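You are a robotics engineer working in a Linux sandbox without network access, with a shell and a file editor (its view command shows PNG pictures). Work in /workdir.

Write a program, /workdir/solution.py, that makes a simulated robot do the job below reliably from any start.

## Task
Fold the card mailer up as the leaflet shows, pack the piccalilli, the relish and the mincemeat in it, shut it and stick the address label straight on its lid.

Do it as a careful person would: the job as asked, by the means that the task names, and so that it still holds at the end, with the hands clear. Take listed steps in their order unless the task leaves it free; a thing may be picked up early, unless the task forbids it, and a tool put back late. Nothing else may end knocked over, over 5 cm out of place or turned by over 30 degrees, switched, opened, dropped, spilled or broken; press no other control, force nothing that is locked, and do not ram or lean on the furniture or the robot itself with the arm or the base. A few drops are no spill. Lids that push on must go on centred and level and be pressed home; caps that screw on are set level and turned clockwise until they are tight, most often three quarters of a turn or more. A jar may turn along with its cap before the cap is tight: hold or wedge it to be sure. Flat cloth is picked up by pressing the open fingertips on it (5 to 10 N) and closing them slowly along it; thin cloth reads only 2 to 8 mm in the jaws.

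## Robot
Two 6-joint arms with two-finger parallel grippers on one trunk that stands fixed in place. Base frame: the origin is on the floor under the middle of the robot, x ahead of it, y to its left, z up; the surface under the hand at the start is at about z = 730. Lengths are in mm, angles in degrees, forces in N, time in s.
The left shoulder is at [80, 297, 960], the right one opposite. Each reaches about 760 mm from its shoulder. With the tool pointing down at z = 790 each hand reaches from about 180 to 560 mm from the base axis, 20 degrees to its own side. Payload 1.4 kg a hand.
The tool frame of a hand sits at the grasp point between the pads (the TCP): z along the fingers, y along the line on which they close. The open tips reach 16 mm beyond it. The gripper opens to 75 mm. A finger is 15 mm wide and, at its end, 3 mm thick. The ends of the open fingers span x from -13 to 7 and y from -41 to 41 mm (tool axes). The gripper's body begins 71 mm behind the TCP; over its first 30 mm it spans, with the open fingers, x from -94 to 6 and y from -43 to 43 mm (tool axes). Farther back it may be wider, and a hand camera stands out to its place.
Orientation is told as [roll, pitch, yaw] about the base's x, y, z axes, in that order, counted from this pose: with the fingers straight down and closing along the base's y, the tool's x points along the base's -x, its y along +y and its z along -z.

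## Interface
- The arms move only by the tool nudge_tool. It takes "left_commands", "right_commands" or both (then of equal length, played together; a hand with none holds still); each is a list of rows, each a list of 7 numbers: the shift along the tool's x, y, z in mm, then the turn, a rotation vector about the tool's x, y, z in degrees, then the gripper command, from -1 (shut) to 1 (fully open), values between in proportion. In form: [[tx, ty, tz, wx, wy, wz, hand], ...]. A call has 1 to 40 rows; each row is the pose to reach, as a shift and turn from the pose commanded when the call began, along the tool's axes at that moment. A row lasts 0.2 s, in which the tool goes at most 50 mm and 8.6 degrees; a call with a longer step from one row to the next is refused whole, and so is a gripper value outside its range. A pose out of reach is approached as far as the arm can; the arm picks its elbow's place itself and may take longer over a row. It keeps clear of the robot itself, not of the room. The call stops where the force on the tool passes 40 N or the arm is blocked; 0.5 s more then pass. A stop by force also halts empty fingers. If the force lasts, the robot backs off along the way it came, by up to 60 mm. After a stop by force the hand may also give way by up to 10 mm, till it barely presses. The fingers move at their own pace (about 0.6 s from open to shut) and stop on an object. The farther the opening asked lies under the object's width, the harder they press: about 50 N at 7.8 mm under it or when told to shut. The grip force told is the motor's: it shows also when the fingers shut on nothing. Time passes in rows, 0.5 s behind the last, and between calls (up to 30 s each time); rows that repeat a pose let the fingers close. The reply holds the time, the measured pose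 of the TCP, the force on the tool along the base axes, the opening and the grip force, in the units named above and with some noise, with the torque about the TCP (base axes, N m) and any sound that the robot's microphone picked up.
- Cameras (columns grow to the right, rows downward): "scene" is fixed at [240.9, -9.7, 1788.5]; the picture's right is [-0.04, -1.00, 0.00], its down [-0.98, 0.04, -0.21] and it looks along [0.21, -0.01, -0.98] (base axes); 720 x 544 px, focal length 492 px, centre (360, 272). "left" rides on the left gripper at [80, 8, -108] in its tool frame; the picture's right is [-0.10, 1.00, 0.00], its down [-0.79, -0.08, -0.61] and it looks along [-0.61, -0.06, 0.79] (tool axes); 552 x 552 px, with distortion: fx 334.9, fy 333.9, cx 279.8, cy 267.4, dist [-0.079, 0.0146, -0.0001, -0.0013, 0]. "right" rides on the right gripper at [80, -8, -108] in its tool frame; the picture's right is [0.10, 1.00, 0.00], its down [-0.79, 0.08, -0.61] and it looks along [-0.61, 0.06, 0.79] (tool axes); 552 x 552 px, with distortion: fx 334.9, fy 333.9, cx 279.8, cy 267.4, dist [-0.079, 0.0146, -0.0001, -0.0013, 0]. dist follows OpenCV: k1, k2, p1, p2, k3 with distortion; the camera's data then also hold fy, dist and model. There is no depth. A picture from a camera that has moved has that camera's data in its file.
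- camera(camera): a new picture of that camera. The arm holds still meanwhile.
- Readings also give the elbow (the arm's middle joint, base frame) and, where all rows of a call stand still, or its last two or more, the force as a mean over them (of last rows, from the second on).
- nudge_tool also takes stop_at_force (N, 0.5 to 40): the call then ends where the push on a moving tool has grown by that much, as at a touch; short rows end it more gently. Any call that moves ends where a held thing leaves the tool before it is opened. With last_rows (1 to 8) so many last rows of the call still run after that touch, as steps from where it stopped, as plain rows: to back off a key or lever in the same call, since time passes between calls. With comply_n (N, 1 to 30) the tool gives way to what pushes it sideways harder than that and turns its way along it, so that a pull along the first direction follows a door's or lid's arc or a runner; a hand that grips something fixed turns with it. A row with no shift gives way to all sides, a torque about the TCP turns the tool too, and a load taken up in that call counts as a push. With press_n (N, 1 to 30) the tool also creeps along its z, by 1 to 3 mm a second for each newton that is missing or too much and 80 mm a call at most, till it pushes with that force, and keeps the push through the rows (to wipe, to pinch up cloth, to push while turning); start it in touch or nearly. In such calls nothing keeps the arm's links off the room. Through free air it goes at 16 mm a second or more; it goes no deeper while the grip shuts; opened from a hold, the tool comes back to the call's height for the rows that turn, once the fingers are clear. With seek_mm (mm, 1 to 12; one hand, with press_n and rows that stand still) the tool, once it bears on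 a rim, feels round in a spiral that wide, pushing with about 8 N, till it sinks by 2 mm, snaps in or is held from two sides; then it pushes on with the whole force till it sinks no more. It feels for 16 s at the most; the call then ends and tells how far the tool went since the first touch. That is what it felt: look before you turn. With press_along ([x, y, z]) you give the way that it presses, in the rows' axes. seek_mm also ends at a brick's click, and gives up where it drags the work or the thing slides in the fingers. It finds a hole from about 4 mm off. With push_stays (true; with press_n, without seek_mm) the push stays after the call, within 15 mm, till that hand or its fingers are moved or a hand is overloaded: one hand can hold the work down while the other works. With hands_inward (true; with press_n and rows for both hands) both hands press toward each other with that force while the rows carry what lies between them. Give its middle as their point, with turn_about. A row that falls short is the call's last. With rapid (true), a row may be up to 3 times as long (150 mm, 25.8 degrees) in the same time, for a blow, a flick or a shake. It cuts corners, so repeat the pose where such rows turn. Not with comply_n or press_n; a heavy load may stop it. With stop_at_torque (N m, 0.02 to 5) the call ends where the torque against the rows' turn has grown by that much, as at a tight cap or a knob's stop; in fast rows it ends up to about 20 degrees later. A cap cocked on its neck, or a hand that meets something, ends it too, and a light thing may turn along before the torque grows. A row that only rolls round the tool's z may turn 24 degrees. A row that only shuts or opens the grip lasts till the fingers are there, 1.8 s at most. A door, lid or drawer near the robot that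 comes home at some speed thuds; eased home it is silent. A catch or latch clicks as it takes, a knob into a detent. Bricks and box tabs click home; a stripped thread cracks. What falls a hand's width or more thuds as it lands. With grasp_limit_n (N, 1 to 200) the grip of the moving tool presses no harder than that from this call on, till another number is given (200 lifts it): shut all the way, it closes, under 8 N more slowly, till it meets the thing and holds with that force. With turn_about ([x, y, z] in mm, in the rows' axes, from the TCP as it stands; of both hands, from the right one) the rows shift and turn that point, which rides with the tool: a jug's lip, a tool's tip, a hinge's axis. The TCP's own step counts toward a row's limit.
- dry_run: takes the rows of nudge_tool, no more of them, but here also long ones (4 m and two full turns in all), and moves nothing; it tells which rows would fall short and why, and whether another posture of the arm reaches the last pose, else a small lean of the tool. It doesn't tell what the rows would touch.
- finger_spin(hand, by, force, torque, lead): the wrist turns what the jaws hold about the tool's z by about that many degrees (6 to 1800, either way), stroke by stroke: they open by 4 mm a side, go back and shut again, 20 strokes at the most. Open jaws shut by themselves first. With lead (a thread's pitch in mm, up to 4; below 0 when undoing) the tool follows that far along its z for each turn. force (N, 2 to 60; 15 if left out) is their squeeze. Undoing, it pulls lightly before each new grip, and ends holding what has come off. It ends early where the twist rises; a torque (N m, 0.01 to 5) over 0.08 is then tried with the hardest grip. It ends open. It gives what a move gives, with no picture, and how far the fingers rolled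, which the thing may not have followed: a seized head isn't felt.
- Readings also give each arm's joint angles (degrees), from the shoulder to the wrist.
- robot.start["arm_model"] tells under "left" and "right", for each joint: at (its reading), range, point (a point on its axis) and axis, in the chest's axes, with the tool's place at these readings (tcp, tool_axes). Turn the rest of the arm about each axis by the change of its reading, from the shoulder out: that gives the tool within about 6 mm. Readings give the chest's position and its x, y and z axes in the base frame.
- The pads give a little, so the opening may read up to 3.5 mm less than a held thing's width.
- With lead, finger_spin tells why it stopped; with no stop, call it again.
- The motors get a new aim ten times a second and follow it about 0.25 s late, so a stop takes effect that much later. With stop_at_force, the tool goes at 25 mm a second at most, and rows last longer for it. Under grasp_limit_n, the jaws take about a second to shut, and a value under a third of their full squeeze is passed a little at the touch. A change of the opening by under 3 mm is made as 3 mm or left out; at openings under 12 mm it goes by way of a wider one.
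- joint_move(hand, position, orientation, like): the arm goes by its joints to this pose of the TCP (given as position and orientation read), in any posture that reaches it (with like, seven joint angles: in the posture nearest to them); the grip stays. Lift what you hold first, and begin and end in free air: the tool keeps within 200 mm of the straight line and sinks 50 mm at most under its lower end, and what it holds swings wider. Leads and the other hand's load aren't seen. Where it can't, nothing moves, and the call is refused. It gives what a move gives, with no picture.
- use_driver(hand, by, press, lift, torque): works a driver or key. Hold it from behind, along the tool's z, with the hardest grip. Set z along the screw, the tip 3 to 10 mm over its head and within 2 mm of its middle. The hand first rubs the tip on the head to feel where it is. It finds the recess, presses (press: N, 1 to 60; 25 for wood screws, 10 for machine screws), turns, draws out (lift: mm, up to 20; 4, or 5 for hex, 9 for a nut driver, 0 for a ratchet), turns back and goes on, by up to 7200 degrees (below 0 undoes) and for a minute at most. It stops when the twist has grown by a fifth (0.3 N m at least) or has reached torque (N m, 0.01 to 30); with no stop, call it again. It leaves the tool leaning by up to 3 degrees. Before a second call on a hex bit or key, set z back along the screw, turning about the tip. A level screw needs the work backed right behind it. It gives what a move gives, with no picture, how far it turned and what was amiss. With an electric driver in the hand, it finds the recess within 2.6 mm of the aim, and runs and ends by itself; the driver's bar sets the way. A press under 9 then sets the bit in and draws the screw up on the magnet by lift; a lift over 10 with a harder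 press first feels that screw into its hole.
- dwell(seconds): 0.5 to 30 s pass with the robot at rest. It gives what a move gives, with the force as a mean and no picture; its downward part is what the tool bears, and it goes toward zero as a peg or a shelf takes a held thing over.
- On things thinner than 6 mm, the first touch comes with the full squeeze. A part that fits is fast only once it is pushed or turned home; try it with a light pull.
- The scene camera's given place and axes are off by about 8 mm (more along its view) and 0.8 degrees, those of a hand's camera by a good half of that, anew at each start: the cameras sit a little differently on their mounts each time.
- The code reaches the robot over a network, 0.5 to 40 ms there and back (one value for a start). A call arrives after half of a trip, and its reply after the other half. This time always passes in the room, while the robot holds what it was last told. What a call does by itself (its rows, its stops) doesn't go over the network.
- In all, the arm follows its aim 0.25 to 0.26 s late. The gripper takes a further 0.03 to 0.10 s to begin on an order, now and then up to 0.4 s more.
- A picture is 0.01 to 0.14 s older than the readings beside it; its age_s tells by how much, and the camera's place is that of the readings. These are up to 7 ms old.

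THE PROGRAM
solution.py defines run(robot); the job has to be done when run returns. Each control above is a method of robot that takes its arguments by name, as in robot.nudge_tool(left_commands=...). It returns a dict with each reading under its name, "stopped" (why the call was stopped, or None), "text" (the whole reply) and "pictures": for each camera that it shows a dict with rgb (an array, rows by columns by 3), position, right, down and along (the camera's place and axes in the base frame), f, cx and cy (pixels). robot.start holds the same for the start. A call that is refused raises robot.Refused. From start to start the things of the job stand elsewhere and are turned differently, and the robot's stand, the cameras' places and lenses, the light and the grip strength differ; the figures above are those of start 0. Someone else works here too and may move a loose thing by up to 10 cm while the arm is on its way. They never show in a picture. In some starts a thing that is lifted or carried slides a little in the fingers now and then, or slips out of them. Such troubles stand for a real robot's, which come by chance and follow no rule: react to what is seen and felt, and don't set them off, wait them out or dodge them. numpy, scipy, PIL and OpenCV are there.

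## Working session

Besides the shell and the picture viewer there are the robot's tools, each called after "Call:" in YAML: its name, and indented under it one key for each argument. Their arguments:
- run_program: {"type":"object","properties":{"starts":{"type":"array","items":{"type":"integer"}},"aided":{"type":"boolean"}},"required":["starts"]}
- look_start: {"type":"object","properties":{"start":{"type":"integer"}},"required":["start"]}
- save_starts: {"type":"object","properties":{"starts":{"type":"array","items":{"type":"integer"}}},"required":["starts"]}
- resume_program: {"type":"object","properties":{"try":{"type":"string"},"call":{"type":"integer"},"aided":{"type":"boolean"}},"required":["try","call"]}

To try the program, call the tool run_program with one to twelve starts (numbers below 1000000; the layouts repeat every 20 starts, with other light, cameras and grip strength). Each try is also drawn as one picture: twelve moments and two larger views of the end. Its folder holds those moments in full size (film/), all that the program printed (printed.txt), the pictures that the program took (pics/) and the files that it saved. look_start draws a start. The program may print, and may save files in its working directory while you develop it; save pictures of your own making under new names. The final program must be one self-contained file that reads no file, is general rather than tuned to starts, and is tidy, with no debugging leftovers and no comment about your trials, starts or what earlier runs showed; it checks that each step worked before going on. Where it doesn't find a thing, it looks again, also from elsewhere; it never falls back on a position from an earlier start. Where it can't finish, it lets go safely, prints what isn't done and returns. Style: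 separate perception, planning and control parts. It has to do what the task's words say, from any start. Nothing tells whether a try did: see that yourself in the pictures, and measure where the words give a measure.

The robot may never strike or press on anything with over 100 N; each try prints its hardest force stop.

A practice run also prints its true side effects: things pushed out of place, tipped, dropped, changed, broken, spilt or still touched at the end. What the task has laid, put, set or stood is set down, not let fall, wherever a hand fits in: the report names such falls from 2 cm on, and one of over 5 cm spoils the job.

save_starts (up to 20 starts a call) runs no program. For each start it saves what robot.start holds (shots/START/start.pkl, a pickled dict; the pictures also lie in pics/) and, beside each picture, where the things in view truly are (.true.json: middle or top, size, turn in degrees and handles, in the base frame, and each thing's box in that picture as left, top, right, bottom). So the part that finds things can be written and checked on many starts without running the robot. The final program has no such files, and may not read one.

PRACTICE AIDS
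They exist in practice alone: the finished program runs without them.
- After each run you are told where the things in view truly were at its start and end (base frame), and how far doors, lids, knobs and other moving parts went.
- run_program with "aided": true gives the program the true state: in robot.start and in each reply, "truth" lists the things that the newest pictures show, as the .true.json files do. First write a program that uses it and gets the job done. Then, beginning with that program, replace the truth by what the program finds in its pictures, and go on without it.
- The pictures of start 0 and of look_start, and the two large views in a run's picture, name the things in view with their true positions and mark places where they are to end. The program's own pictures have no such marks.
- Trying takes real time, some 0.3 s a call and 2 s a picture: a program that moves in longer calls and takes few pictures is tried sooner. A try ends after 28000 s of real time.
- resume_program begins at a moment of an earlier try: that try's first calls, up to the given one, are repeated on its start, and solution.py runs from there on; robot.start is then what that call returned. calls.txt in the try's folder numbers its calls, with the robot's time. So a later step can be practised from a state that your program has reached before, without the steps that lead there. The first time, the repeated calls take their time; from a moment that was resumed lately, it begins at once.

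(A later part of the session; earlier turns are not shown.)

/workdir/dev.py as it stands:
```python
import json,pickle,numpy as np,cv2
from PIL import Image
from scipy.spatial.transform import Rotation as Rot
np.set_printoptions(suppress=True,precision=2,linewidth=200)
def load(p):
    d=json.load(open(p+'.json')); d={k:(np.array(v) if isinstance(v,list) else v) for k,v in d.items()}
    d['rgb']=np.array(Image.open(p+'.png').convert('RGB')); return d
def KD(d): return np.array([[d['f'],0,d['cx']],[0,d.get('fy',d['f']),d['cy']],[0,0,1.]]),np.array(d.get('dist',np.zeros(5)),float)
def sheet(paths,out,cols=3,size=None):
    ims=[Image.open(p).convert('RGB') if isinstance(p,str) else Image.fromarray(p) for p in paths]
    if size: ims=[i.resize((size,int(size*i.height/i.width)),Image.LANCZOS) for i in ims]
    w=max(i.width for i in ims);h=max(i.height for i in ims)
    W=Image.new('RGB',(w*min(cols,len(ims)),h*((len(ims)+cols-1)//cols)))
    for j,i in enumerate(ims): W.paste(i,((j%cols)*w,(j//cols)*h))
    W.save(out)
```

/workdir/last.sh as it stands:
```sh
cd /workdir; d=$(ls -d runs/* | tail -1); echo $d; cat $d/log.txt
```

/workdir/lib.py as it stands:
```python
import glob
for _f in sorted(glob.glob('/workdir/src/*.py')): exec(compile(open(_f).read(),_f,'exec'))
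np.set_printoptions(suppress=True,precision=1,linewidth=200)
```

```bash
cd /workdir && sh last.sh
```

```text
runs/023_start2
down in [-36.3 -28.1  -0.3] out [-111.2  -29.    -0.9] w 74.9 0.0 F [-1. -1. 28.] [349.0, -29.0, 740.0] y-90.0 t0 fw=13.1
pinch in [-34.5 -27.1   2. ] out [-101.8  -27.8    1.4] w 67.3 8.7 F [-4.2  0.1 25.2] [349.0, -29.0, 740.0] y-90.0 t0 fw=13.8
th 24 phi 8 w 68 in [-36.6 -27.9   2.3] out [-101.   -28.5   11.5] w 65.0 12.1 F [-4.3 -1.6 25.6] [349.0, -29.0, 740.0] y-90.0 t0 fw=25.2
th 34 phi 15 w 67 in [-37.4 -28.5   2.6] out [-99.  -28.9  19.6] w 63.9 6.4 F [-4.5 -2.  26. ] [349.0, -29.0, 740.0] y-90.0 t0 fw=34.6
th 44 phi 23 w 65 in [-41.7 -28.5   3.3] out [-94.8 -28.6  26.8] w 58.0 7.9 F [-4.4 -2.3 25.3] [351.0, -29.0, 740.0] y-90.0 t0 fw=42.4
rest in [-37.  -25.5   7.5] out [-105.5  -25.7   38.3] w 75.1 0.2 F [-1.3 -1.4 -2.4] [351.0, -29.0, 741.0] y-90.0 t0 fw=16.7
down in [-35.7 -30.5   0.5] out [-110.6  -31.1   -0. ] w 74.9 0.0 F [-2.2 -1.1 28.1] [351.0, -29.0, 740.0] y-90.0 t0 fw=16.7
pinch in [-34.2 -28.5   1.7] out [-99.5 -29.1   1.1] w 65.3 11.3 F [-3.5  0.  26.1] [351.0, -29.0, 740.0] y-90.0 t0 fw=17.0
th 27 phi 8 w 68 in [-34.5 -29.2   2.1] out [-98.3 -29.7  10. ] w 64.3 5.7 F [-3.1 -1.1 24.1] [351.0, -29.0, 740.0] y-90.0 t0 fw=27.1
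th 38 phi 16 w 66 in [-36.6 -29.9   2.7] out [-95.8 -30.1  19.6] w 61.6 6.5 F [-4.2 -1.7 26. ] [351.0, -29.0, 740.0] y-90.0 t0 fw=38.2
th 49 phi 24 w 64 in [-41.7 -29.9   3.2] out [-92.  -30.   26.4] w 55.4 6.5 F [-5.6 -2.8 23.8] [352.0, -29.0, 740.0] y-90.0 t0 fw=45.9
rest in [-36.7 -26.8   7.2] out [-104.8  -27.3   38.8] w 75.1 0.2 F [-1.3  0.2 -4. ] [352.0, -29.0, 741.0] y-90.0 t0 fw=20.3
down in [-34.1 -27.9   0.4] out [-109.   -28.7    0.1] w 74.9 0.0 F [-0.9 -2.5 27.5] [352.0, -29.0, 740.0] y-90.0 t0 fw=20.3
pinch in [-35.5 -27.7   1.9] out [-96.5 -28.4   1.5] w 61.0 14.5 F [-3.7 -0.7 25.7] [352.0, -29.0, 740.0] y-90.0 t0 fw=21.1
th 31 phi 8 w 68 in [-38.  -28.3   2.1] out [-95.2 -28.7   9.8] w 57.8 9.6 F [-3.7 -0.8 26. ] [353.0, -29.0, 740.0] y-90.0 t0 fw=31.3
th 42 phi 16 w 66 in [-40.6 -28.5   2.6] out [-92.7 -28.9  17.4] w 54.2 6.3 F [-4.3 -1.1 24.8] [354.0, -28.0, 740.0] y-90.0 t0 fw=40.3
th 53 phi 24 w 64 in [-45.2 -28.5   3.3] out [-89.  -28.7  24. ] w 48.4 6.6 F [-5.1 -3.7 24.2] [356.0, -28.0, 740.0] y-90.0 t0 fw=48.2
rest in [-36.1 -26.    6.7] out [-104.4  -26.    38. ] w 75.1 0.1 F [-0.6 -0.8 -2.4] [356.0, -28.0, 740.0] y-90.0 t0 fw=21.8
down in [-33.8 -29.4   0.1] out [-108.7  -30.    -0.3] w 74.9 0.1 F [-1.1 -1.7 27.7] [356.0, -28.0, 740.0] y-90.0 t0 fw=21.8
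pinch in [-34.2 -27.5   2.2] out [-92.5 -28.2   1.5] w 58.3 13.0 F [-2.8 -0.3 24.4] [356.0, -28.0, 740.0] y-90.0 t0 fw=22.2
th 33 phi 8 w 67 in [-35.1 -28.4   2.3] out [-92.  -29.    9.5] w 57.4 8.4 F [-2.2 -1.  24.2] [356.0, -28.0, 740.0] y-90.0 t0 fw=31.8
th 44 phi 16 w 66 in [-38.5 -28.9   2.4] out [-89.2 -29.1  17.2] w 52.9 10.3 F [-4.8 -1.9 24.9] [357.0, -28.0, 740.0] y-90.0 t0 fw=41.6
th 55 phi 24 w 63 in [-41.5 -28.8   3.3] out [-86.7 -29.   23.9] w 49.7 8.5 F [-4.7 -2.1 25.1] [358.0, -28.0, 740.0] y-91.0 t0 fw=49.2
rest in [-35.4 -25.3   7.5] out [-103.   -25.7   38.7] w 74.5 0.1 F [ 1.5  0.  -3.9] [358.0, -28.0, 740.0] y-91.0 t0 fw=23.5
astride in [-15.  -30.1  16.8] out [-89.7 -30.4  16.7] w 74.7 0.6 F [ 0.  -0.6  3.9] [358.0, -28.0, 740.0] y-90.0 t0 fw=17.7
SAVED b 023_start2 125
face in [-52.2 -30.2  12.9] out [-52.2 -30.2  12.9] w 0.0 17.6 F [ 2.  -0.1  1.7] [358.0, -28.0, 741.0] y-90.0 t0 fw=18.2
top 0 lag [ 0.2  2.   0.9 -1.1 -0.6  0.3] in [-56.  -32.    0.8] out [-56.  -32.    0.8] w 0.0 18.2 F [ 0.6 -0.2  6.4] [355.0, -28.0, 754.0] y-90.0 t15 fw=15.6 row=0.8
rest in [-53.4 -34.2  -0.3] out [-127.2  -34.6    8.2] w 74.3 0.1 F [-5.8  1.3  3.1] [359.0, -28.0, 754.0] y-90.0 t15 fw=15.0 low=2.6 row=2.7
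10s in [-24.8 -35.6   3.2] out [-99.7 -35.6   5.1] w 74.9 0.0 F [-2.  -1.1  0.7] [364.0, -28.0, 741.0] y-89.0 t0 fw=18.3 low=0.9 row=0.9
face in [-54.7 -34.3  18.5] out [-72.3 -34.5  18.8] w 17.6 35.2 F [-4.  -1.1  9.6] [371.0, -27.0, 740.0] y-89.0 t0 fw=35.7 low=0.5
top 15 lag [-1.2  4.9  0.7 -8.4 -1.  -1.5] in [-49.6 -34.1  28.3] out [-64.5 -34.2  32.6] w 15.5 33.3 F [-6.6 -4.  18.3] [371.0, -27.0, 740.0] y-89.0 t0 fw=54.2 low=0.5
rest in [-18.3 -30.    6.7] out [-93.1 -30.9   7.4] w 74.9 0.0 F [ 3.1  4.9 -2.9] [382.0, -24.0, 741.0] y-90.0 t0 fw=19.8 low=0.8 row=0.8
10s in [-18.3 -29.9   6.9] out [-93.2 -30.9   7.5] w 74.9 0.0 F [ 3.4  4.1 -3. ] [382.0, -24.0, 741.0] y-90.0 t0 fw=19.8 low=0.8 row=0.8
face in [-58.  -29.6  14.4] out [-58.  -29.6  14.4] w 0.0 8.0 F [1.1 0.9 0.2] [392.0, -24.0, 741.0] y-89.0 t1 bw=-0.6 fw=17.1
top 30 lag [-0.7  2.7 -0.8 -4.7  1.2 -2.1] in [-44.  -25.4   1.3] out [-44.  -25.4   1.3] w 0.0 8.0 F [-8.4 -5.3  8.2] [390.0, -24.0, 756.0] y-89.0 t18 bw=-0.6 fw=17.2
rest in [-14.9 -29.2  10.6] out [-90.  -29.7  11.2] w 75.1 0.1 F [ 4.2  4.9 -1.1] [405.0, -25.0, 741.0] y-86.0 t0 fw=19.8 low=0.9 row=0.9
10s in [-14.6 -29.   10.6] out [-89.7 -29.4  11. ] w 75.1 0.0 F [ 4.3  3.8 -1.6] [405.0, -25.0, 741.0] y-86.0 t0 fw=19.8 low=0.9 row=0.9
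face in [-50.2 -29.6  11.7] out [-50.2 -29.6  11.7] w 0.0 16.0 F [ 4.2  4.1 -0.9] [401.0, -30.0, 743.0] y-90.0 t2 bw=-1.0 fw=15.5
```

```bash
cd /workdir; ls; ls runs | tail -5; wc -l src/*.py x.py lib.py dev.py solution.py; cat src/a_geom.py
```

```text
__pycache__
cal_all.pkl
dev.py
last.sh
lib.py
pics
runs
shots
solution.py
src
start0
t.py
tab.py
tab2.py
v
x.py
019_start2
020_start2
021_start2
022_start2
023_start2
  150 src/a_geom.py
  272 src/b_see.py
  187 src/c_ctl.py
   94 src/d_plan.py
   33 src/e_job.py
   52 x.py
    3 lib.py
   15 dev.py
   38 solution.py
  844 total
import math

import numpy as np
import cv2
from scipy.optimize import least_squares
from scipy.spatial.transform import Rotation

# ======================================================================
# Geometry
# ======================================================================

X, Y, Z = np.eye(3)
HANDS = ("left", "right")
TOOL_DOWN = np.diag([-1.0, 1.0, -1.0])


def vec(*values):
    return np.array(values, float)


def unit(v):
    v = np.asarray(v, float)
    return v / np.linalg.norm(v)


def turn(axis, degrees):
    return cv2.Rodrigues(unit(axis) * np.radians(degrees))[0]


def rotvec(matrix):
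    return Rotation.from_matrix(matrix).as_rotvec(degrees=True)


def from_rotvec(degrees):
    return cv2.Rodrigues(np.radians(np.asarray(degrees, float)))[0]


def pose(rotation=None, position=(0, 0, 0)):
    out = np.eye(4)
    if rotation is not None:
        out[:3, :3] = rotation
    out[:3, 3] = position
    return out


def inverse(t):
    return pose(t[:3, :3].T, -t[:3, :3].T @ t[:3, 3])


def apply(t, points):
    return np.asarray(points, float) @ t[:3, :3].T + t[:3, 3]


def twist(values):
    """The pose with this shift (mm) and rotation vector (degrees)."""
    return pose(from_rotvec(values[3:6]), values[:3])


def untwist(t):
    return np.r_[t[:3, 3], rotvec(t[:3, :3])]


def about(point, axis, degrees):
    r = turn(axis, degrees)
    return pose(r, point - r @ point)


def blend(a, b, share):
    step = rotvec(a[:3, :3].T @ b[:3, :3])
    return pose(a[:3, :3] @ from_rotvec(step * share), a[:3, 3] + (b[:3, 3] - a[:3, 3]) * share)


def flat_pose(x, y, yaw, z=0.0):
    return pose(turn(Z, yaw), (x, y, z))


def heading(degrees):
    return vec(np.cos(np.radians(degrees)), np.sin(np.radians(degrees)), 0)


def tool_axes(spin=0.0, lean=0.0, toward=0.0):
    """Fingers down, spun about the vertical, then leant so that they point toward a heading."""
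    return turn(np.cross(heading(toward), Z), lean) @ turn(Z, spin) @ TOOL_DOWN


class Kinematics:
    """Forward and inverse kinematics of one arm, from the robot's arm model."""

    JOINTS = [0, 1, 3, 4, 5, 6]

    def __init__(self, model, chest):
        self.at = np.array(model["at"])[self.JOINTS]
        self.range = np.array(model["range"])[self.JOINTS]
        self.points = apply(chest, np.array(model["point"])[self.JOINTS])
        self.axes = np.array([unit(a) for a in np.array(model["axis"])[self.JOINTS] @ chest[:3, :3].T])
        axes = Rotation.from_matrix(np.array(model["tool_axes"]).T).as_matrix()
        self.tool = chest @ pose(axes, model["tcp"])
        self.base, shoulder, elbow, wrist = self.points[:4]
        centre = self.points[5] + self.axes[5] * ((self.points[4] - self.points[5]) @ self.axes[5])
        self.centre = apply(inverse(self.tool), centre)
        self.shoulder = vec(np.linalg.norm((shoulder - self.base)[:2]), shoulder[2])
        self.links = [np.linalg.norm(b - a) for a, b in ((shoulder, elbow), (elbow, wrist), (wrist, centre))]
        self.zero = self.angles(self.tool)
        self.signs = np.sign([(self.angles(self.forward(self.at + step)) - self.zero) @ step for step in np.eye(6)])

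    def chain(self, q):
        """The tool's pose, and a point on each joint's axis and its direction."""
        t, points, axes = np.eye(4), [], []
        for point, axis, angle in zip(self.points, self.axes, q - self.at):
            points.append(t[:3, :3] @ point + t[:3, 3])
            axes.append(t[:3, :3] @ axis)
            t = t @ about(point, axis, angle)
        return t @ self.tool, np.array(points), np.array(axes)

    def forward(self, q):
        return self.chain(q)[0]

    def angles(self, t):
        """The arm's angles for a tool pose, elbow up; beyond its reach the elbow's comes out below zero."""
        upper, fore, hand = self.links
        dx, dy, dz = t[:3, :3] @ self.centre + t[:3, 3] - (self.base[0], self.base[1], self.shoulder[1])
        swing = math.atan2(dy, dx)
        c, s = math.cos(swing), math.sin(swing)
        out, side, up = np.array([[c, s, 0], [-s, c, 0], [0, 0, 1]]) @ t[:3, :3]
        pitch = math.atan2(out[2], -up[2])
        far = math.hypot(dx, dy) - self.shoulder[0] - hand * math.sin(pitch)
        high = dz + hand * math.cos(pitch)
        bend = (far * far + high * high - upper * upper - fore * fore) / (2 * upper * fore)
        elbow = math.acos(max(bend, -1)) if bend <= 1 else 1 - bend
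        raised = math.atan2(high, far) + math.atan2(fore * math.sin(elbow), upper + fore * math.cos(elbow))
        return np.degrees([swing, raised, elbow, pitch - raised + elbow, math.asin(np.clip(side[2], -1, 1)),
                           math.atan2(side[0], side[1])])

    def solve(self, t):
        return self.at + self.signs * (self.angles(t) - self.zero)

    def slack(self, q):
        """Degrees to the nearest joint limit; a nearly straight elbow counts as one."""
        return min((q - self.range[:, 0]).min(), (self.range[:, 1] - q).min(), q[2] - 22)

    def weight(self, q):
        """The torque of the arm's own weight on each joint (N m), roughly."""
        tool, points, axes = self.chain(q)
        masses = ((0.8, apply(tool, (-44, 0, -90)), 6), (0.4, points[4], 4),
                  (1.0, points[2:4].mean(0), 3), (1.4, points[1:3].mean(0), 2))
        torque = np.zeros(6)
        for mass, place, count in masses:
            arms = place - points[:count]
            torque[:count] += 0.00981 * mass * (axes[:count, 1] * arms[:, 0] - axes[:count, 0] * arms[:, 1])
        return torque
```

```bash
cd /workdir; cat src/c_ctl.py; cat src/d_plan.py; cat src/e_job.py; cat x.py
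```

```text
# ======================================================================
# Control
# ======================================================================

class Trouble(Exception):
    """A step that could not be done."""


class Arm:
    """One arm: turns wanted true poses into commands that allow for its errors and its joints' friction."""

    FRICTION = vec(0.38, 0.87, 0.9, 0.76, 0.7, 0.55)
    STIFFNESS = np.radians([80, 80, 80, 10, 10, 10])

    def __init__(self, hand, start):
        self.hand = hand
        self.side = 1 if hand == "left" else -1
        chest = pose(np.array(start["chest axes"]).T, start["chest position"])
        self.kin = Kinematics(start["arm_model"][hand], chest)
        self.note(start)
        self.cal = Calibration(self.kin, inverse(self.read) @ View(start["pictures"][hand]).given)
        self.grip = 1.0
        self.tip = vec(0, 0, 16)
        self.bias = vec(0, -0.05, -0.22, -0.05, 0, 0)
        self.restart()

    def note(self, reply):
        h = self.hand
        axes = Rotation.from_euler("xyz", reply[h + "_orientation"], degrees=True).as_matrix() @ TOOL_DOWN
        self.read = pose(axes, reply[h + "_position"])
        self.q = self.kin.solve(self.read)
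        self.width = reply[h + "_width"]
        self.force = np.array(reply[h + "_ft_force"])

    def restart(self):
        """Goes on from where the arm stands."""
        self.told, self.way, self.trim = self.read, np.zeros(6), np.zeros(6)
        self.wanted, self.push = self.pose, np.zeros(3)

    @property
    def lag(self):
        return self.kin.solve(self.told) - self.q - self.bias

    @property
    def lead(self):
        return np.tanh(self.lag / 0.3)

    @property
    def links(self):
        effort = self.STIFFNESS * (self.lag - np.clip(self.lag, -self.FRICTION, self.FRICTION))
        return self.cal.link_angles(self.q, self.lead) - self.cal.GIVE * effort

    @property
    def pose(self):
        return self.cal.tool(self.links)

    @property
    def at(self):
        return apply(self.pose, self.tip)

    def effort(self, links, push):
        """The joints' torques with which the fingertip exerts this force."""
        tool, points, axes = self.kin.chain(links)
        return np.sum(axes * np.cross(apply(tool, self.tip) - points, push), 1) / 1000

    def command(self, tool, push):
        links = self.cal.solve(tool)
        if self.kin.slack(self.cal.motor_angles(links, 0)) < 0:
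            raise Trouble(f"the {self.hand} hand cannot reach {np.round(tool[:3, 3])}")
        self.way = np.clip(self.way + (links - self.cal.solve(self.wanted)) / 0.1, -1, 1)
        self.wanted, self.push = tool, push
        effort = self.effort(links, push)
        lag = self.FRICTION * self.way + effort / self.STIFFNESS
        motors = self.cal.motor_angles(links, np.tanh(lag / 0.3)) + self.cal.GIVE * effort
        return self.kin.forward(motors + lag + self.bias + self.trim)

    def correct(self):
        """Alters the next command so that each joint makes up what it lacks."""
        lack = self.cal.solve(self.wanted) - self.links
        along = (lack * self.way > 0) & (np.abs(self.way) > 0.9)
        fix = np.abs(lack) > vec(0.06, 0.06, 0.08, 0.12, 0.15, 0.3)
        self.trim = np.clip(np.where(fix, np.where(along, self.trim + lack, 0), self.trim), -0.8, 0.8)
        self.way = np.where(fix, np.sign(lack), self.way)


def straight(start, poses, step=30.0, swing=6.0):
    out = []
    for goal in poses:
        gap = untwist(inverse(start) @ goal)
        count = int(max(np.linalg.norm(gap[:3]) / step, np.linalg.norm(gap[3:]) / swing)) + 1
        out += [blend(start, goal, (i + 1) / count) for i in range(count)]
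        start = goal
    return out


def by_joints(arm, start, goal):
    a, b = arm.cal.solve(start), arm.cal.solve(goal)
    count = int(np.abs(b - a).max() / 4) + 1
    return straight(start, [arm.cal.tool(a + (b - a) * (i + 1) / count) for i in range(count)], 35.0, 7.0)


class Rig:
    """Both arms and the cameras."""

    def __init__(self, robot):
        self.robot = robot
        self.arms = {hand: Arm(hand, robot.start) for hand in HANDS}
        self.left, self.right = self.arms["left"], self.arms["right"]
        self.reply = robot.start

    def other(self, arm):
        return self.right if arm is self.left else self.left

    def note(self, reply):
        self.reply = reply
        for arm in self.arms.values():
            arm.note(reply)
        return reply

    def look(self, arm):
        self.shot = self.robot.camera(camera=arm.hand)
        view = View(self.shot["pictures"][arm.hand])
        view.pose = arm.pose @ arm.cal.mount
        return view

    def send(self, commands, **options):
        """Runs lists of commanded poses, one for each arm, row by row together."""
        count = max(len(c) for c in commands.values())
        for first in range(0, count, 40):
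            rows = {}
            for arm, poses in commands.items():
                part = [poses[min(i, len(poses) - 1)] for i in range(first, min(first + 40, count))]
                rows[arm.hand + "_commands"] = [[*map(float, untwist(inverse(arm.told) @ t)), float(arm.grip)]
                                                for t in part]
                arm.told = part[-1]
            self.note(self.robot.nudge_tool(**rows, **options))
            if self.reply["stopped"] or "out of reach" in self.reply["text"]:
                for arm in commands:
                    arm.restart()
                return False
        return True

    def play(self, paths, pushes=None, rest=2, **options):
        """Moves arms along lists of true poses, together; pushes lists the force to exert at each."""
        before = {arm: (arm.wanted, arm.way, arm.push) for arm in paths}
        pushes = {**{arm: np.zeros((len(path), 3)) for arm, path in paths.items()}, **(pushes or {})}
        try:
            commands = {arm: [arm.command(*aim) for aim in zip(path, pushes[arm])] for arm, path in paths.items()}
        except Trouble:
            for arm, state in before.items():
                arm.wanted, arm.way, arm.push = state
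            raise
        count = max(len(c) for c in commands.values())
        even = {arm: [] for arm in commands}
        last = {arm: arm.told for arm in commands}
        for i in range(count + rest):
            goals = {arm: c[min(i, len(c) - 1)] for arm, c in commands.items()}
            split = max(len(straight(last[arm], [goals[arm]], 48.0, 8.4)) for arm in goals)
            for arm in goals:
                even[arm] += [blend(last[arm], goals[arm], (k + 1) / split) for k in range(split)]
            last = goals
        return self.send(even, **options)

    def move(self, arm, *poses, step=25.0, swing=6.0, grip=None, push=(0, 0, 0), **options):
        arm.grip = arm.grip if grip is None else grip
        path = straight(arm.wanted, poses, step, swing)
        path += path[-1:] * (int(np.linalg.norm(arm.push - push) / 2) + 1 - len(path))
        return self.play({arm: path}, {arm: np.linspace(arm.push, push, len(path) + 1)[1:]}, **options)

    def travel(self, arm, goal, grip=None):
        arm.grip = arm.grip if grip is None else grip
        return self.play({arm: by_joints(arm, arm.wanted, goal)})

    def settle(self, arm, within=0.8):
        """Brings a free hand closer to the pose wanted."""
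        for _ in range(3):
            if np.linalg.norm(arm.pose[:3, 3] - arm.wanted[:3, 3]) < within:
                break
            arm.correct()
            self.play({arm: [arm.wanted]})
        arm.trim = arm.trim * 0.5

    def grip(self, arm, value, rows=3, **options):
        arm.grip = value
        return self.send({arm: [arm.told] * rows}, **options)


# ======================================================================
# Planning
# ======================================================================

BOARD_Z = 739.0
CARD_Z = BOARD_Z + 3.0


class Block:
    """A box-shaped obstacle."""

    def __init__(self, frame, xs, ys, zs):
        low, high = np.sort(np.array([xs, ys, zs], float), 1).T
        self.frame, self.half = frame @ pose(None, (low + high) / 2), (high - low) / 2

    def distance(self, points):
        d = np.abs((points - self.frame[:3, 3]) @ self.frame[:3, :3]) - self.half
        return np.sqrt(np.sum(np.maximum(d, 0) ** 2, -1)) + np.minimum(d.max(-1), 0)

    def edges(self, spacing):
        axes = [np.linspace(-h, h, int(2 * h / spacing) + 2) for h in self.half]
        grid = np.stack(np.meshgrid(*axes), -1).reshape(-1, 3)
        return apply(self.frame, grid[(np.abs(grid) == self.half).sum(1) >= 2])


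PLATFORM = Block(np.eye(4), (-200, 162), (-425, 425), (796, 856))
WRIST = vec(-44, 0, -150)
FINGER_SECTIONS = np.array([(16, -8, 7, 3.2), (4, -11, 7, 4), (-8, -16, 7, 6.5), (-20, -22, 7, 10), (-32, -32, 6, 14),
                            (-44, -48, 5, 19), (-56, -72, 4, 25), (-70, -86, 2, 28)], float)


def hand_blocks(tool, width):
    blocks = [Block(tool, (-94, 6), (-43, 43), (-101, -71)), Block(tool, (-74, -14), (-30, 30), (-196, -101)),
              Block(tool, (64, 94), (-22, 22), (-126, -96)), Block(tool, (0, 70), (-9, 9), (-122, -108))]
    for side in (-1, 1):
        for (z0, *_), (z1, x0, x1, thick) in zip(FINGER_SECTIONS[[0, 2, 4]], FINGER_SECTIONS[[1, 3, 6]]):
            blocks.append(Block(tool, (x0, x1), (side * width / 2, side * (width / 2 + thick)), (z0, z1 - 12)))
    return blocks


def finger_points(width):
    return np.array([(x, side * (width / 2 + y), z) for z, x0, x1, thick in FINGER_SECTIONS
                     for x in (x0, x1) for y in (0, thick) for side in (-1, 1)])


BODY_POINTS = np.vstack([block.edges(24) for block in hand_blocks(np.eye(4), 0)[:4]])


def hand_points(width):
    return np.vstack([finger_points(width), BODY_POINTS])


def platform_gap(tool, width=75.0):
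    """How far the hand stays from the platform that carries the arms."""
    return PLATFORM.distance(apply(tool, hand_points(width))).min()


def hands_gap(tool, width, other, other_width):
    points = apply(tool, hand_points(width))
    return min(np.linalg.norm(apply(tool, WRIST) - apply(other, WRIST)) - 145,
               *(block.distance(points).min() for block in hand_blocks(other, other_width)))


def bearing(arm, point):
    return math.degrees(math.atan2(point[1] - arm.kin.base[1], point[0] - arm.kin.base[0]))


def park_pose(arm):
    return pose(tool_axes(arm.side * 45, 10, arm.side * 45), (270, arm.side * 510, 950))


def survey_poses(arm, blank):
    """Varied poses from which the hand's camera sees the blank."""
    rng = np.random.default_rng(0)
    poses = []
    for _ in range(4000):
        aim = apply(blank, np.r_[rng.uniform(-10, 70), rng.uniform(-50, 50), 0])
        way = bearing(arm, aim)
        axes = tool_axes(way + rng.uniform(-105, 105), rng.uniform(0, 50), way + rng.uniform(-110, 110))
        sight = axes @ unit((-0.38, 0, 0.92))
        tool = pose(axes, aim - sight * rng.uniform(190, 300) - axes @ vec(80, 0, -108))
        if (sight[2] < -0.65 and arm.kin.slack(arm.cal.solve(tool)) > 5 and platform_gap(tool) > 25
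                and apply(tool, hand_points(75))[:, 2].min() > BOARD_Z + 65):
            poses.append(tool)
    angles = np.array([arm.cal.solve(t) for t in poses]) / (15, 20, 25, 30, 25, 50)
    chosen = [int(np.linalg.norm(angles - np.median(angles, 0), axis=1).argmin())]
    while len(chosen) < min(14, len(poses)):
        chosen.append(int(np.linalg.norm(angles[:, None] - angles[chosen], axis=2).min(1).argmax()))
    order = [chosen.pop(0)]
    while chosen:
        order.append(chosen.pop(int(np.linalg.norm(angles[chosen] - angles[order[-1]], axis=1).argmin())))
    return [poses[i] for i in order]


# ======================================================================
# The job
# ======================================================================

class Job:
    def __init__(self, robot):
        self.rig = Rig(robot)
        self.left, self.right = self.rig.left, self.rig.right
        self.box = None

    def park(self, *arms):
        self.rig.play({arm: by_joints(arm, arm.wanted, park_pose(arm)) for arm in arms})

    def survey(self):
        rig = self.rig
        self.park(self.left, self.right)
        scene = View(rig.robot.camera(camera="scene")["pictures"]["scene"])
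        blank, _ = find_blank(scene, CARD_Z, (360, -60), 240, np.arange(-10, 10.1, 2))
        for arm in (self.left, self.right):
            views = []
            for tool in survey_poses(arm, blank):
                rig.travel(arm, tool)
                views.append(rig.look(arm))
                arm.cal.add(views[-1], arm.q, arm.lead, blank)
            ends = [finger_tip(views, arm.cal.given_mount, end) for end in Calibration.FINGER_ENDS]
            if all(e is not None for e in ends):
                arm.cal.ends = (views[0], np.array(ends))
            self.park(arm)
        self.box = calibrate([self.left.cal, self.right.cal], blank)
        for arm in (self.left, self.right):
            arm.wanted = arm.pose
# helpers for experiments only
import sys; sys.path.insert(0,'/workdir')
from lib import *
import pickle, json
def truth(r):
    return {t['name'].replace('card mailer ','').replace('card mailer','M'):t for t in r.get('truth',[])}
def true_blank(robot):
    T=truth(robot.start); c=np.array(T['M']['centre']);a=np.array(T['address label']['centre'])-c
    return flat_pose(c[0],c[1],np.degrees(np.arctan2(a[1],a[0])-np.arctan2(-335.3,115.5)),742)
KEYS=['time','_position','_orientation','_ft_force','_moment','_width','_grip_force','_joint','_elbow','chest','joints allow','mean force','stops so far']
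def extra(r): return ' | '.join(l for l in r['text'].split('\n') if not any(k in l.split(':')[0] for k in KEYS))
import builtins,os
def log(*a):
    with open('log.txt','a') as f: builtins.print(*a,file=f)
class Tap:
    """counts calls so that a saved state can be resumed"""
    def __init__(s,robot,n=0): s._r=robot; s.n=n; s.start=robot.start; s.Refused=robot.Refused
    def __getattr__(s,k):
        f=getattr(s._r,k)
        def g(**kw):
            r=f(**kw); s.n+=1
            if r.get('stopped') or (k=='nudge_tool' and extra(r)): log('   call',s.n,k,extra(r)[:230])
            return r
        return g
def save(job,name):
    r=job.rig.robot; job.rig.robot=None
    d=os.path.basename(os.getcwd())
    pickle.dump((job,r.n),open(name+'.pkl','wb')); job.rig.robot=r; log('SAVED',name,d,r.n); print('SAVED',name,d,r.n)
def restore(robot,path):
    job,n=pickle.load(open('/workdir/runs/'+path+'.pkl','rb')); job.rig.robot=Tap(robot,n); job.rig.note(robot.start)
    for a in job.rig.arms.values():
        for k,v in dict(tip=vec(0,0,16),push=np.zeros(3)).items():
            if not hasattr(a,k): setattr(a,k,v)
    return job
def state(r):
    T=truth(r); m=T.get('M')
    ab=lambda n:''.join(w[0] for w in n.split()) if n!='lid' else 'lid'
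    return (f"M{m['centre']} y{m['yaw']} t{m['tilt']} " if m else '')+' '.join(f"{ab(n)}={t['now']:.1f}" for n,t in sorted(T.items()) if 'now' in t and abs(t['now'])>0.4)
def at(R,p,pt=(0,0,16)): return pose(R,np.asarray(p,float)-R@np.asarray(pt,float))
def tip(arm,pt=(0,0,16)): return apply(arm.pose,pt)
def scene(rig,s=''):
    r=rig.robot.camera(camera='scene'); log('scene',s,state(r)); return r

SAMPLES=[]
_send=Rig.send
def send(self,commands,**o):
    r=_send(self,commands,**o)
    if r:
        for a in commands: SAMPLES.append((a.hand,a.q,a.kin.solve(a.told),a.force,np.array(self.reply[a.hand+'_moment'])))
        pickle.dump(SAMPLES,open('samples.pkl','wb'))
    return r
Rig.send=send
```

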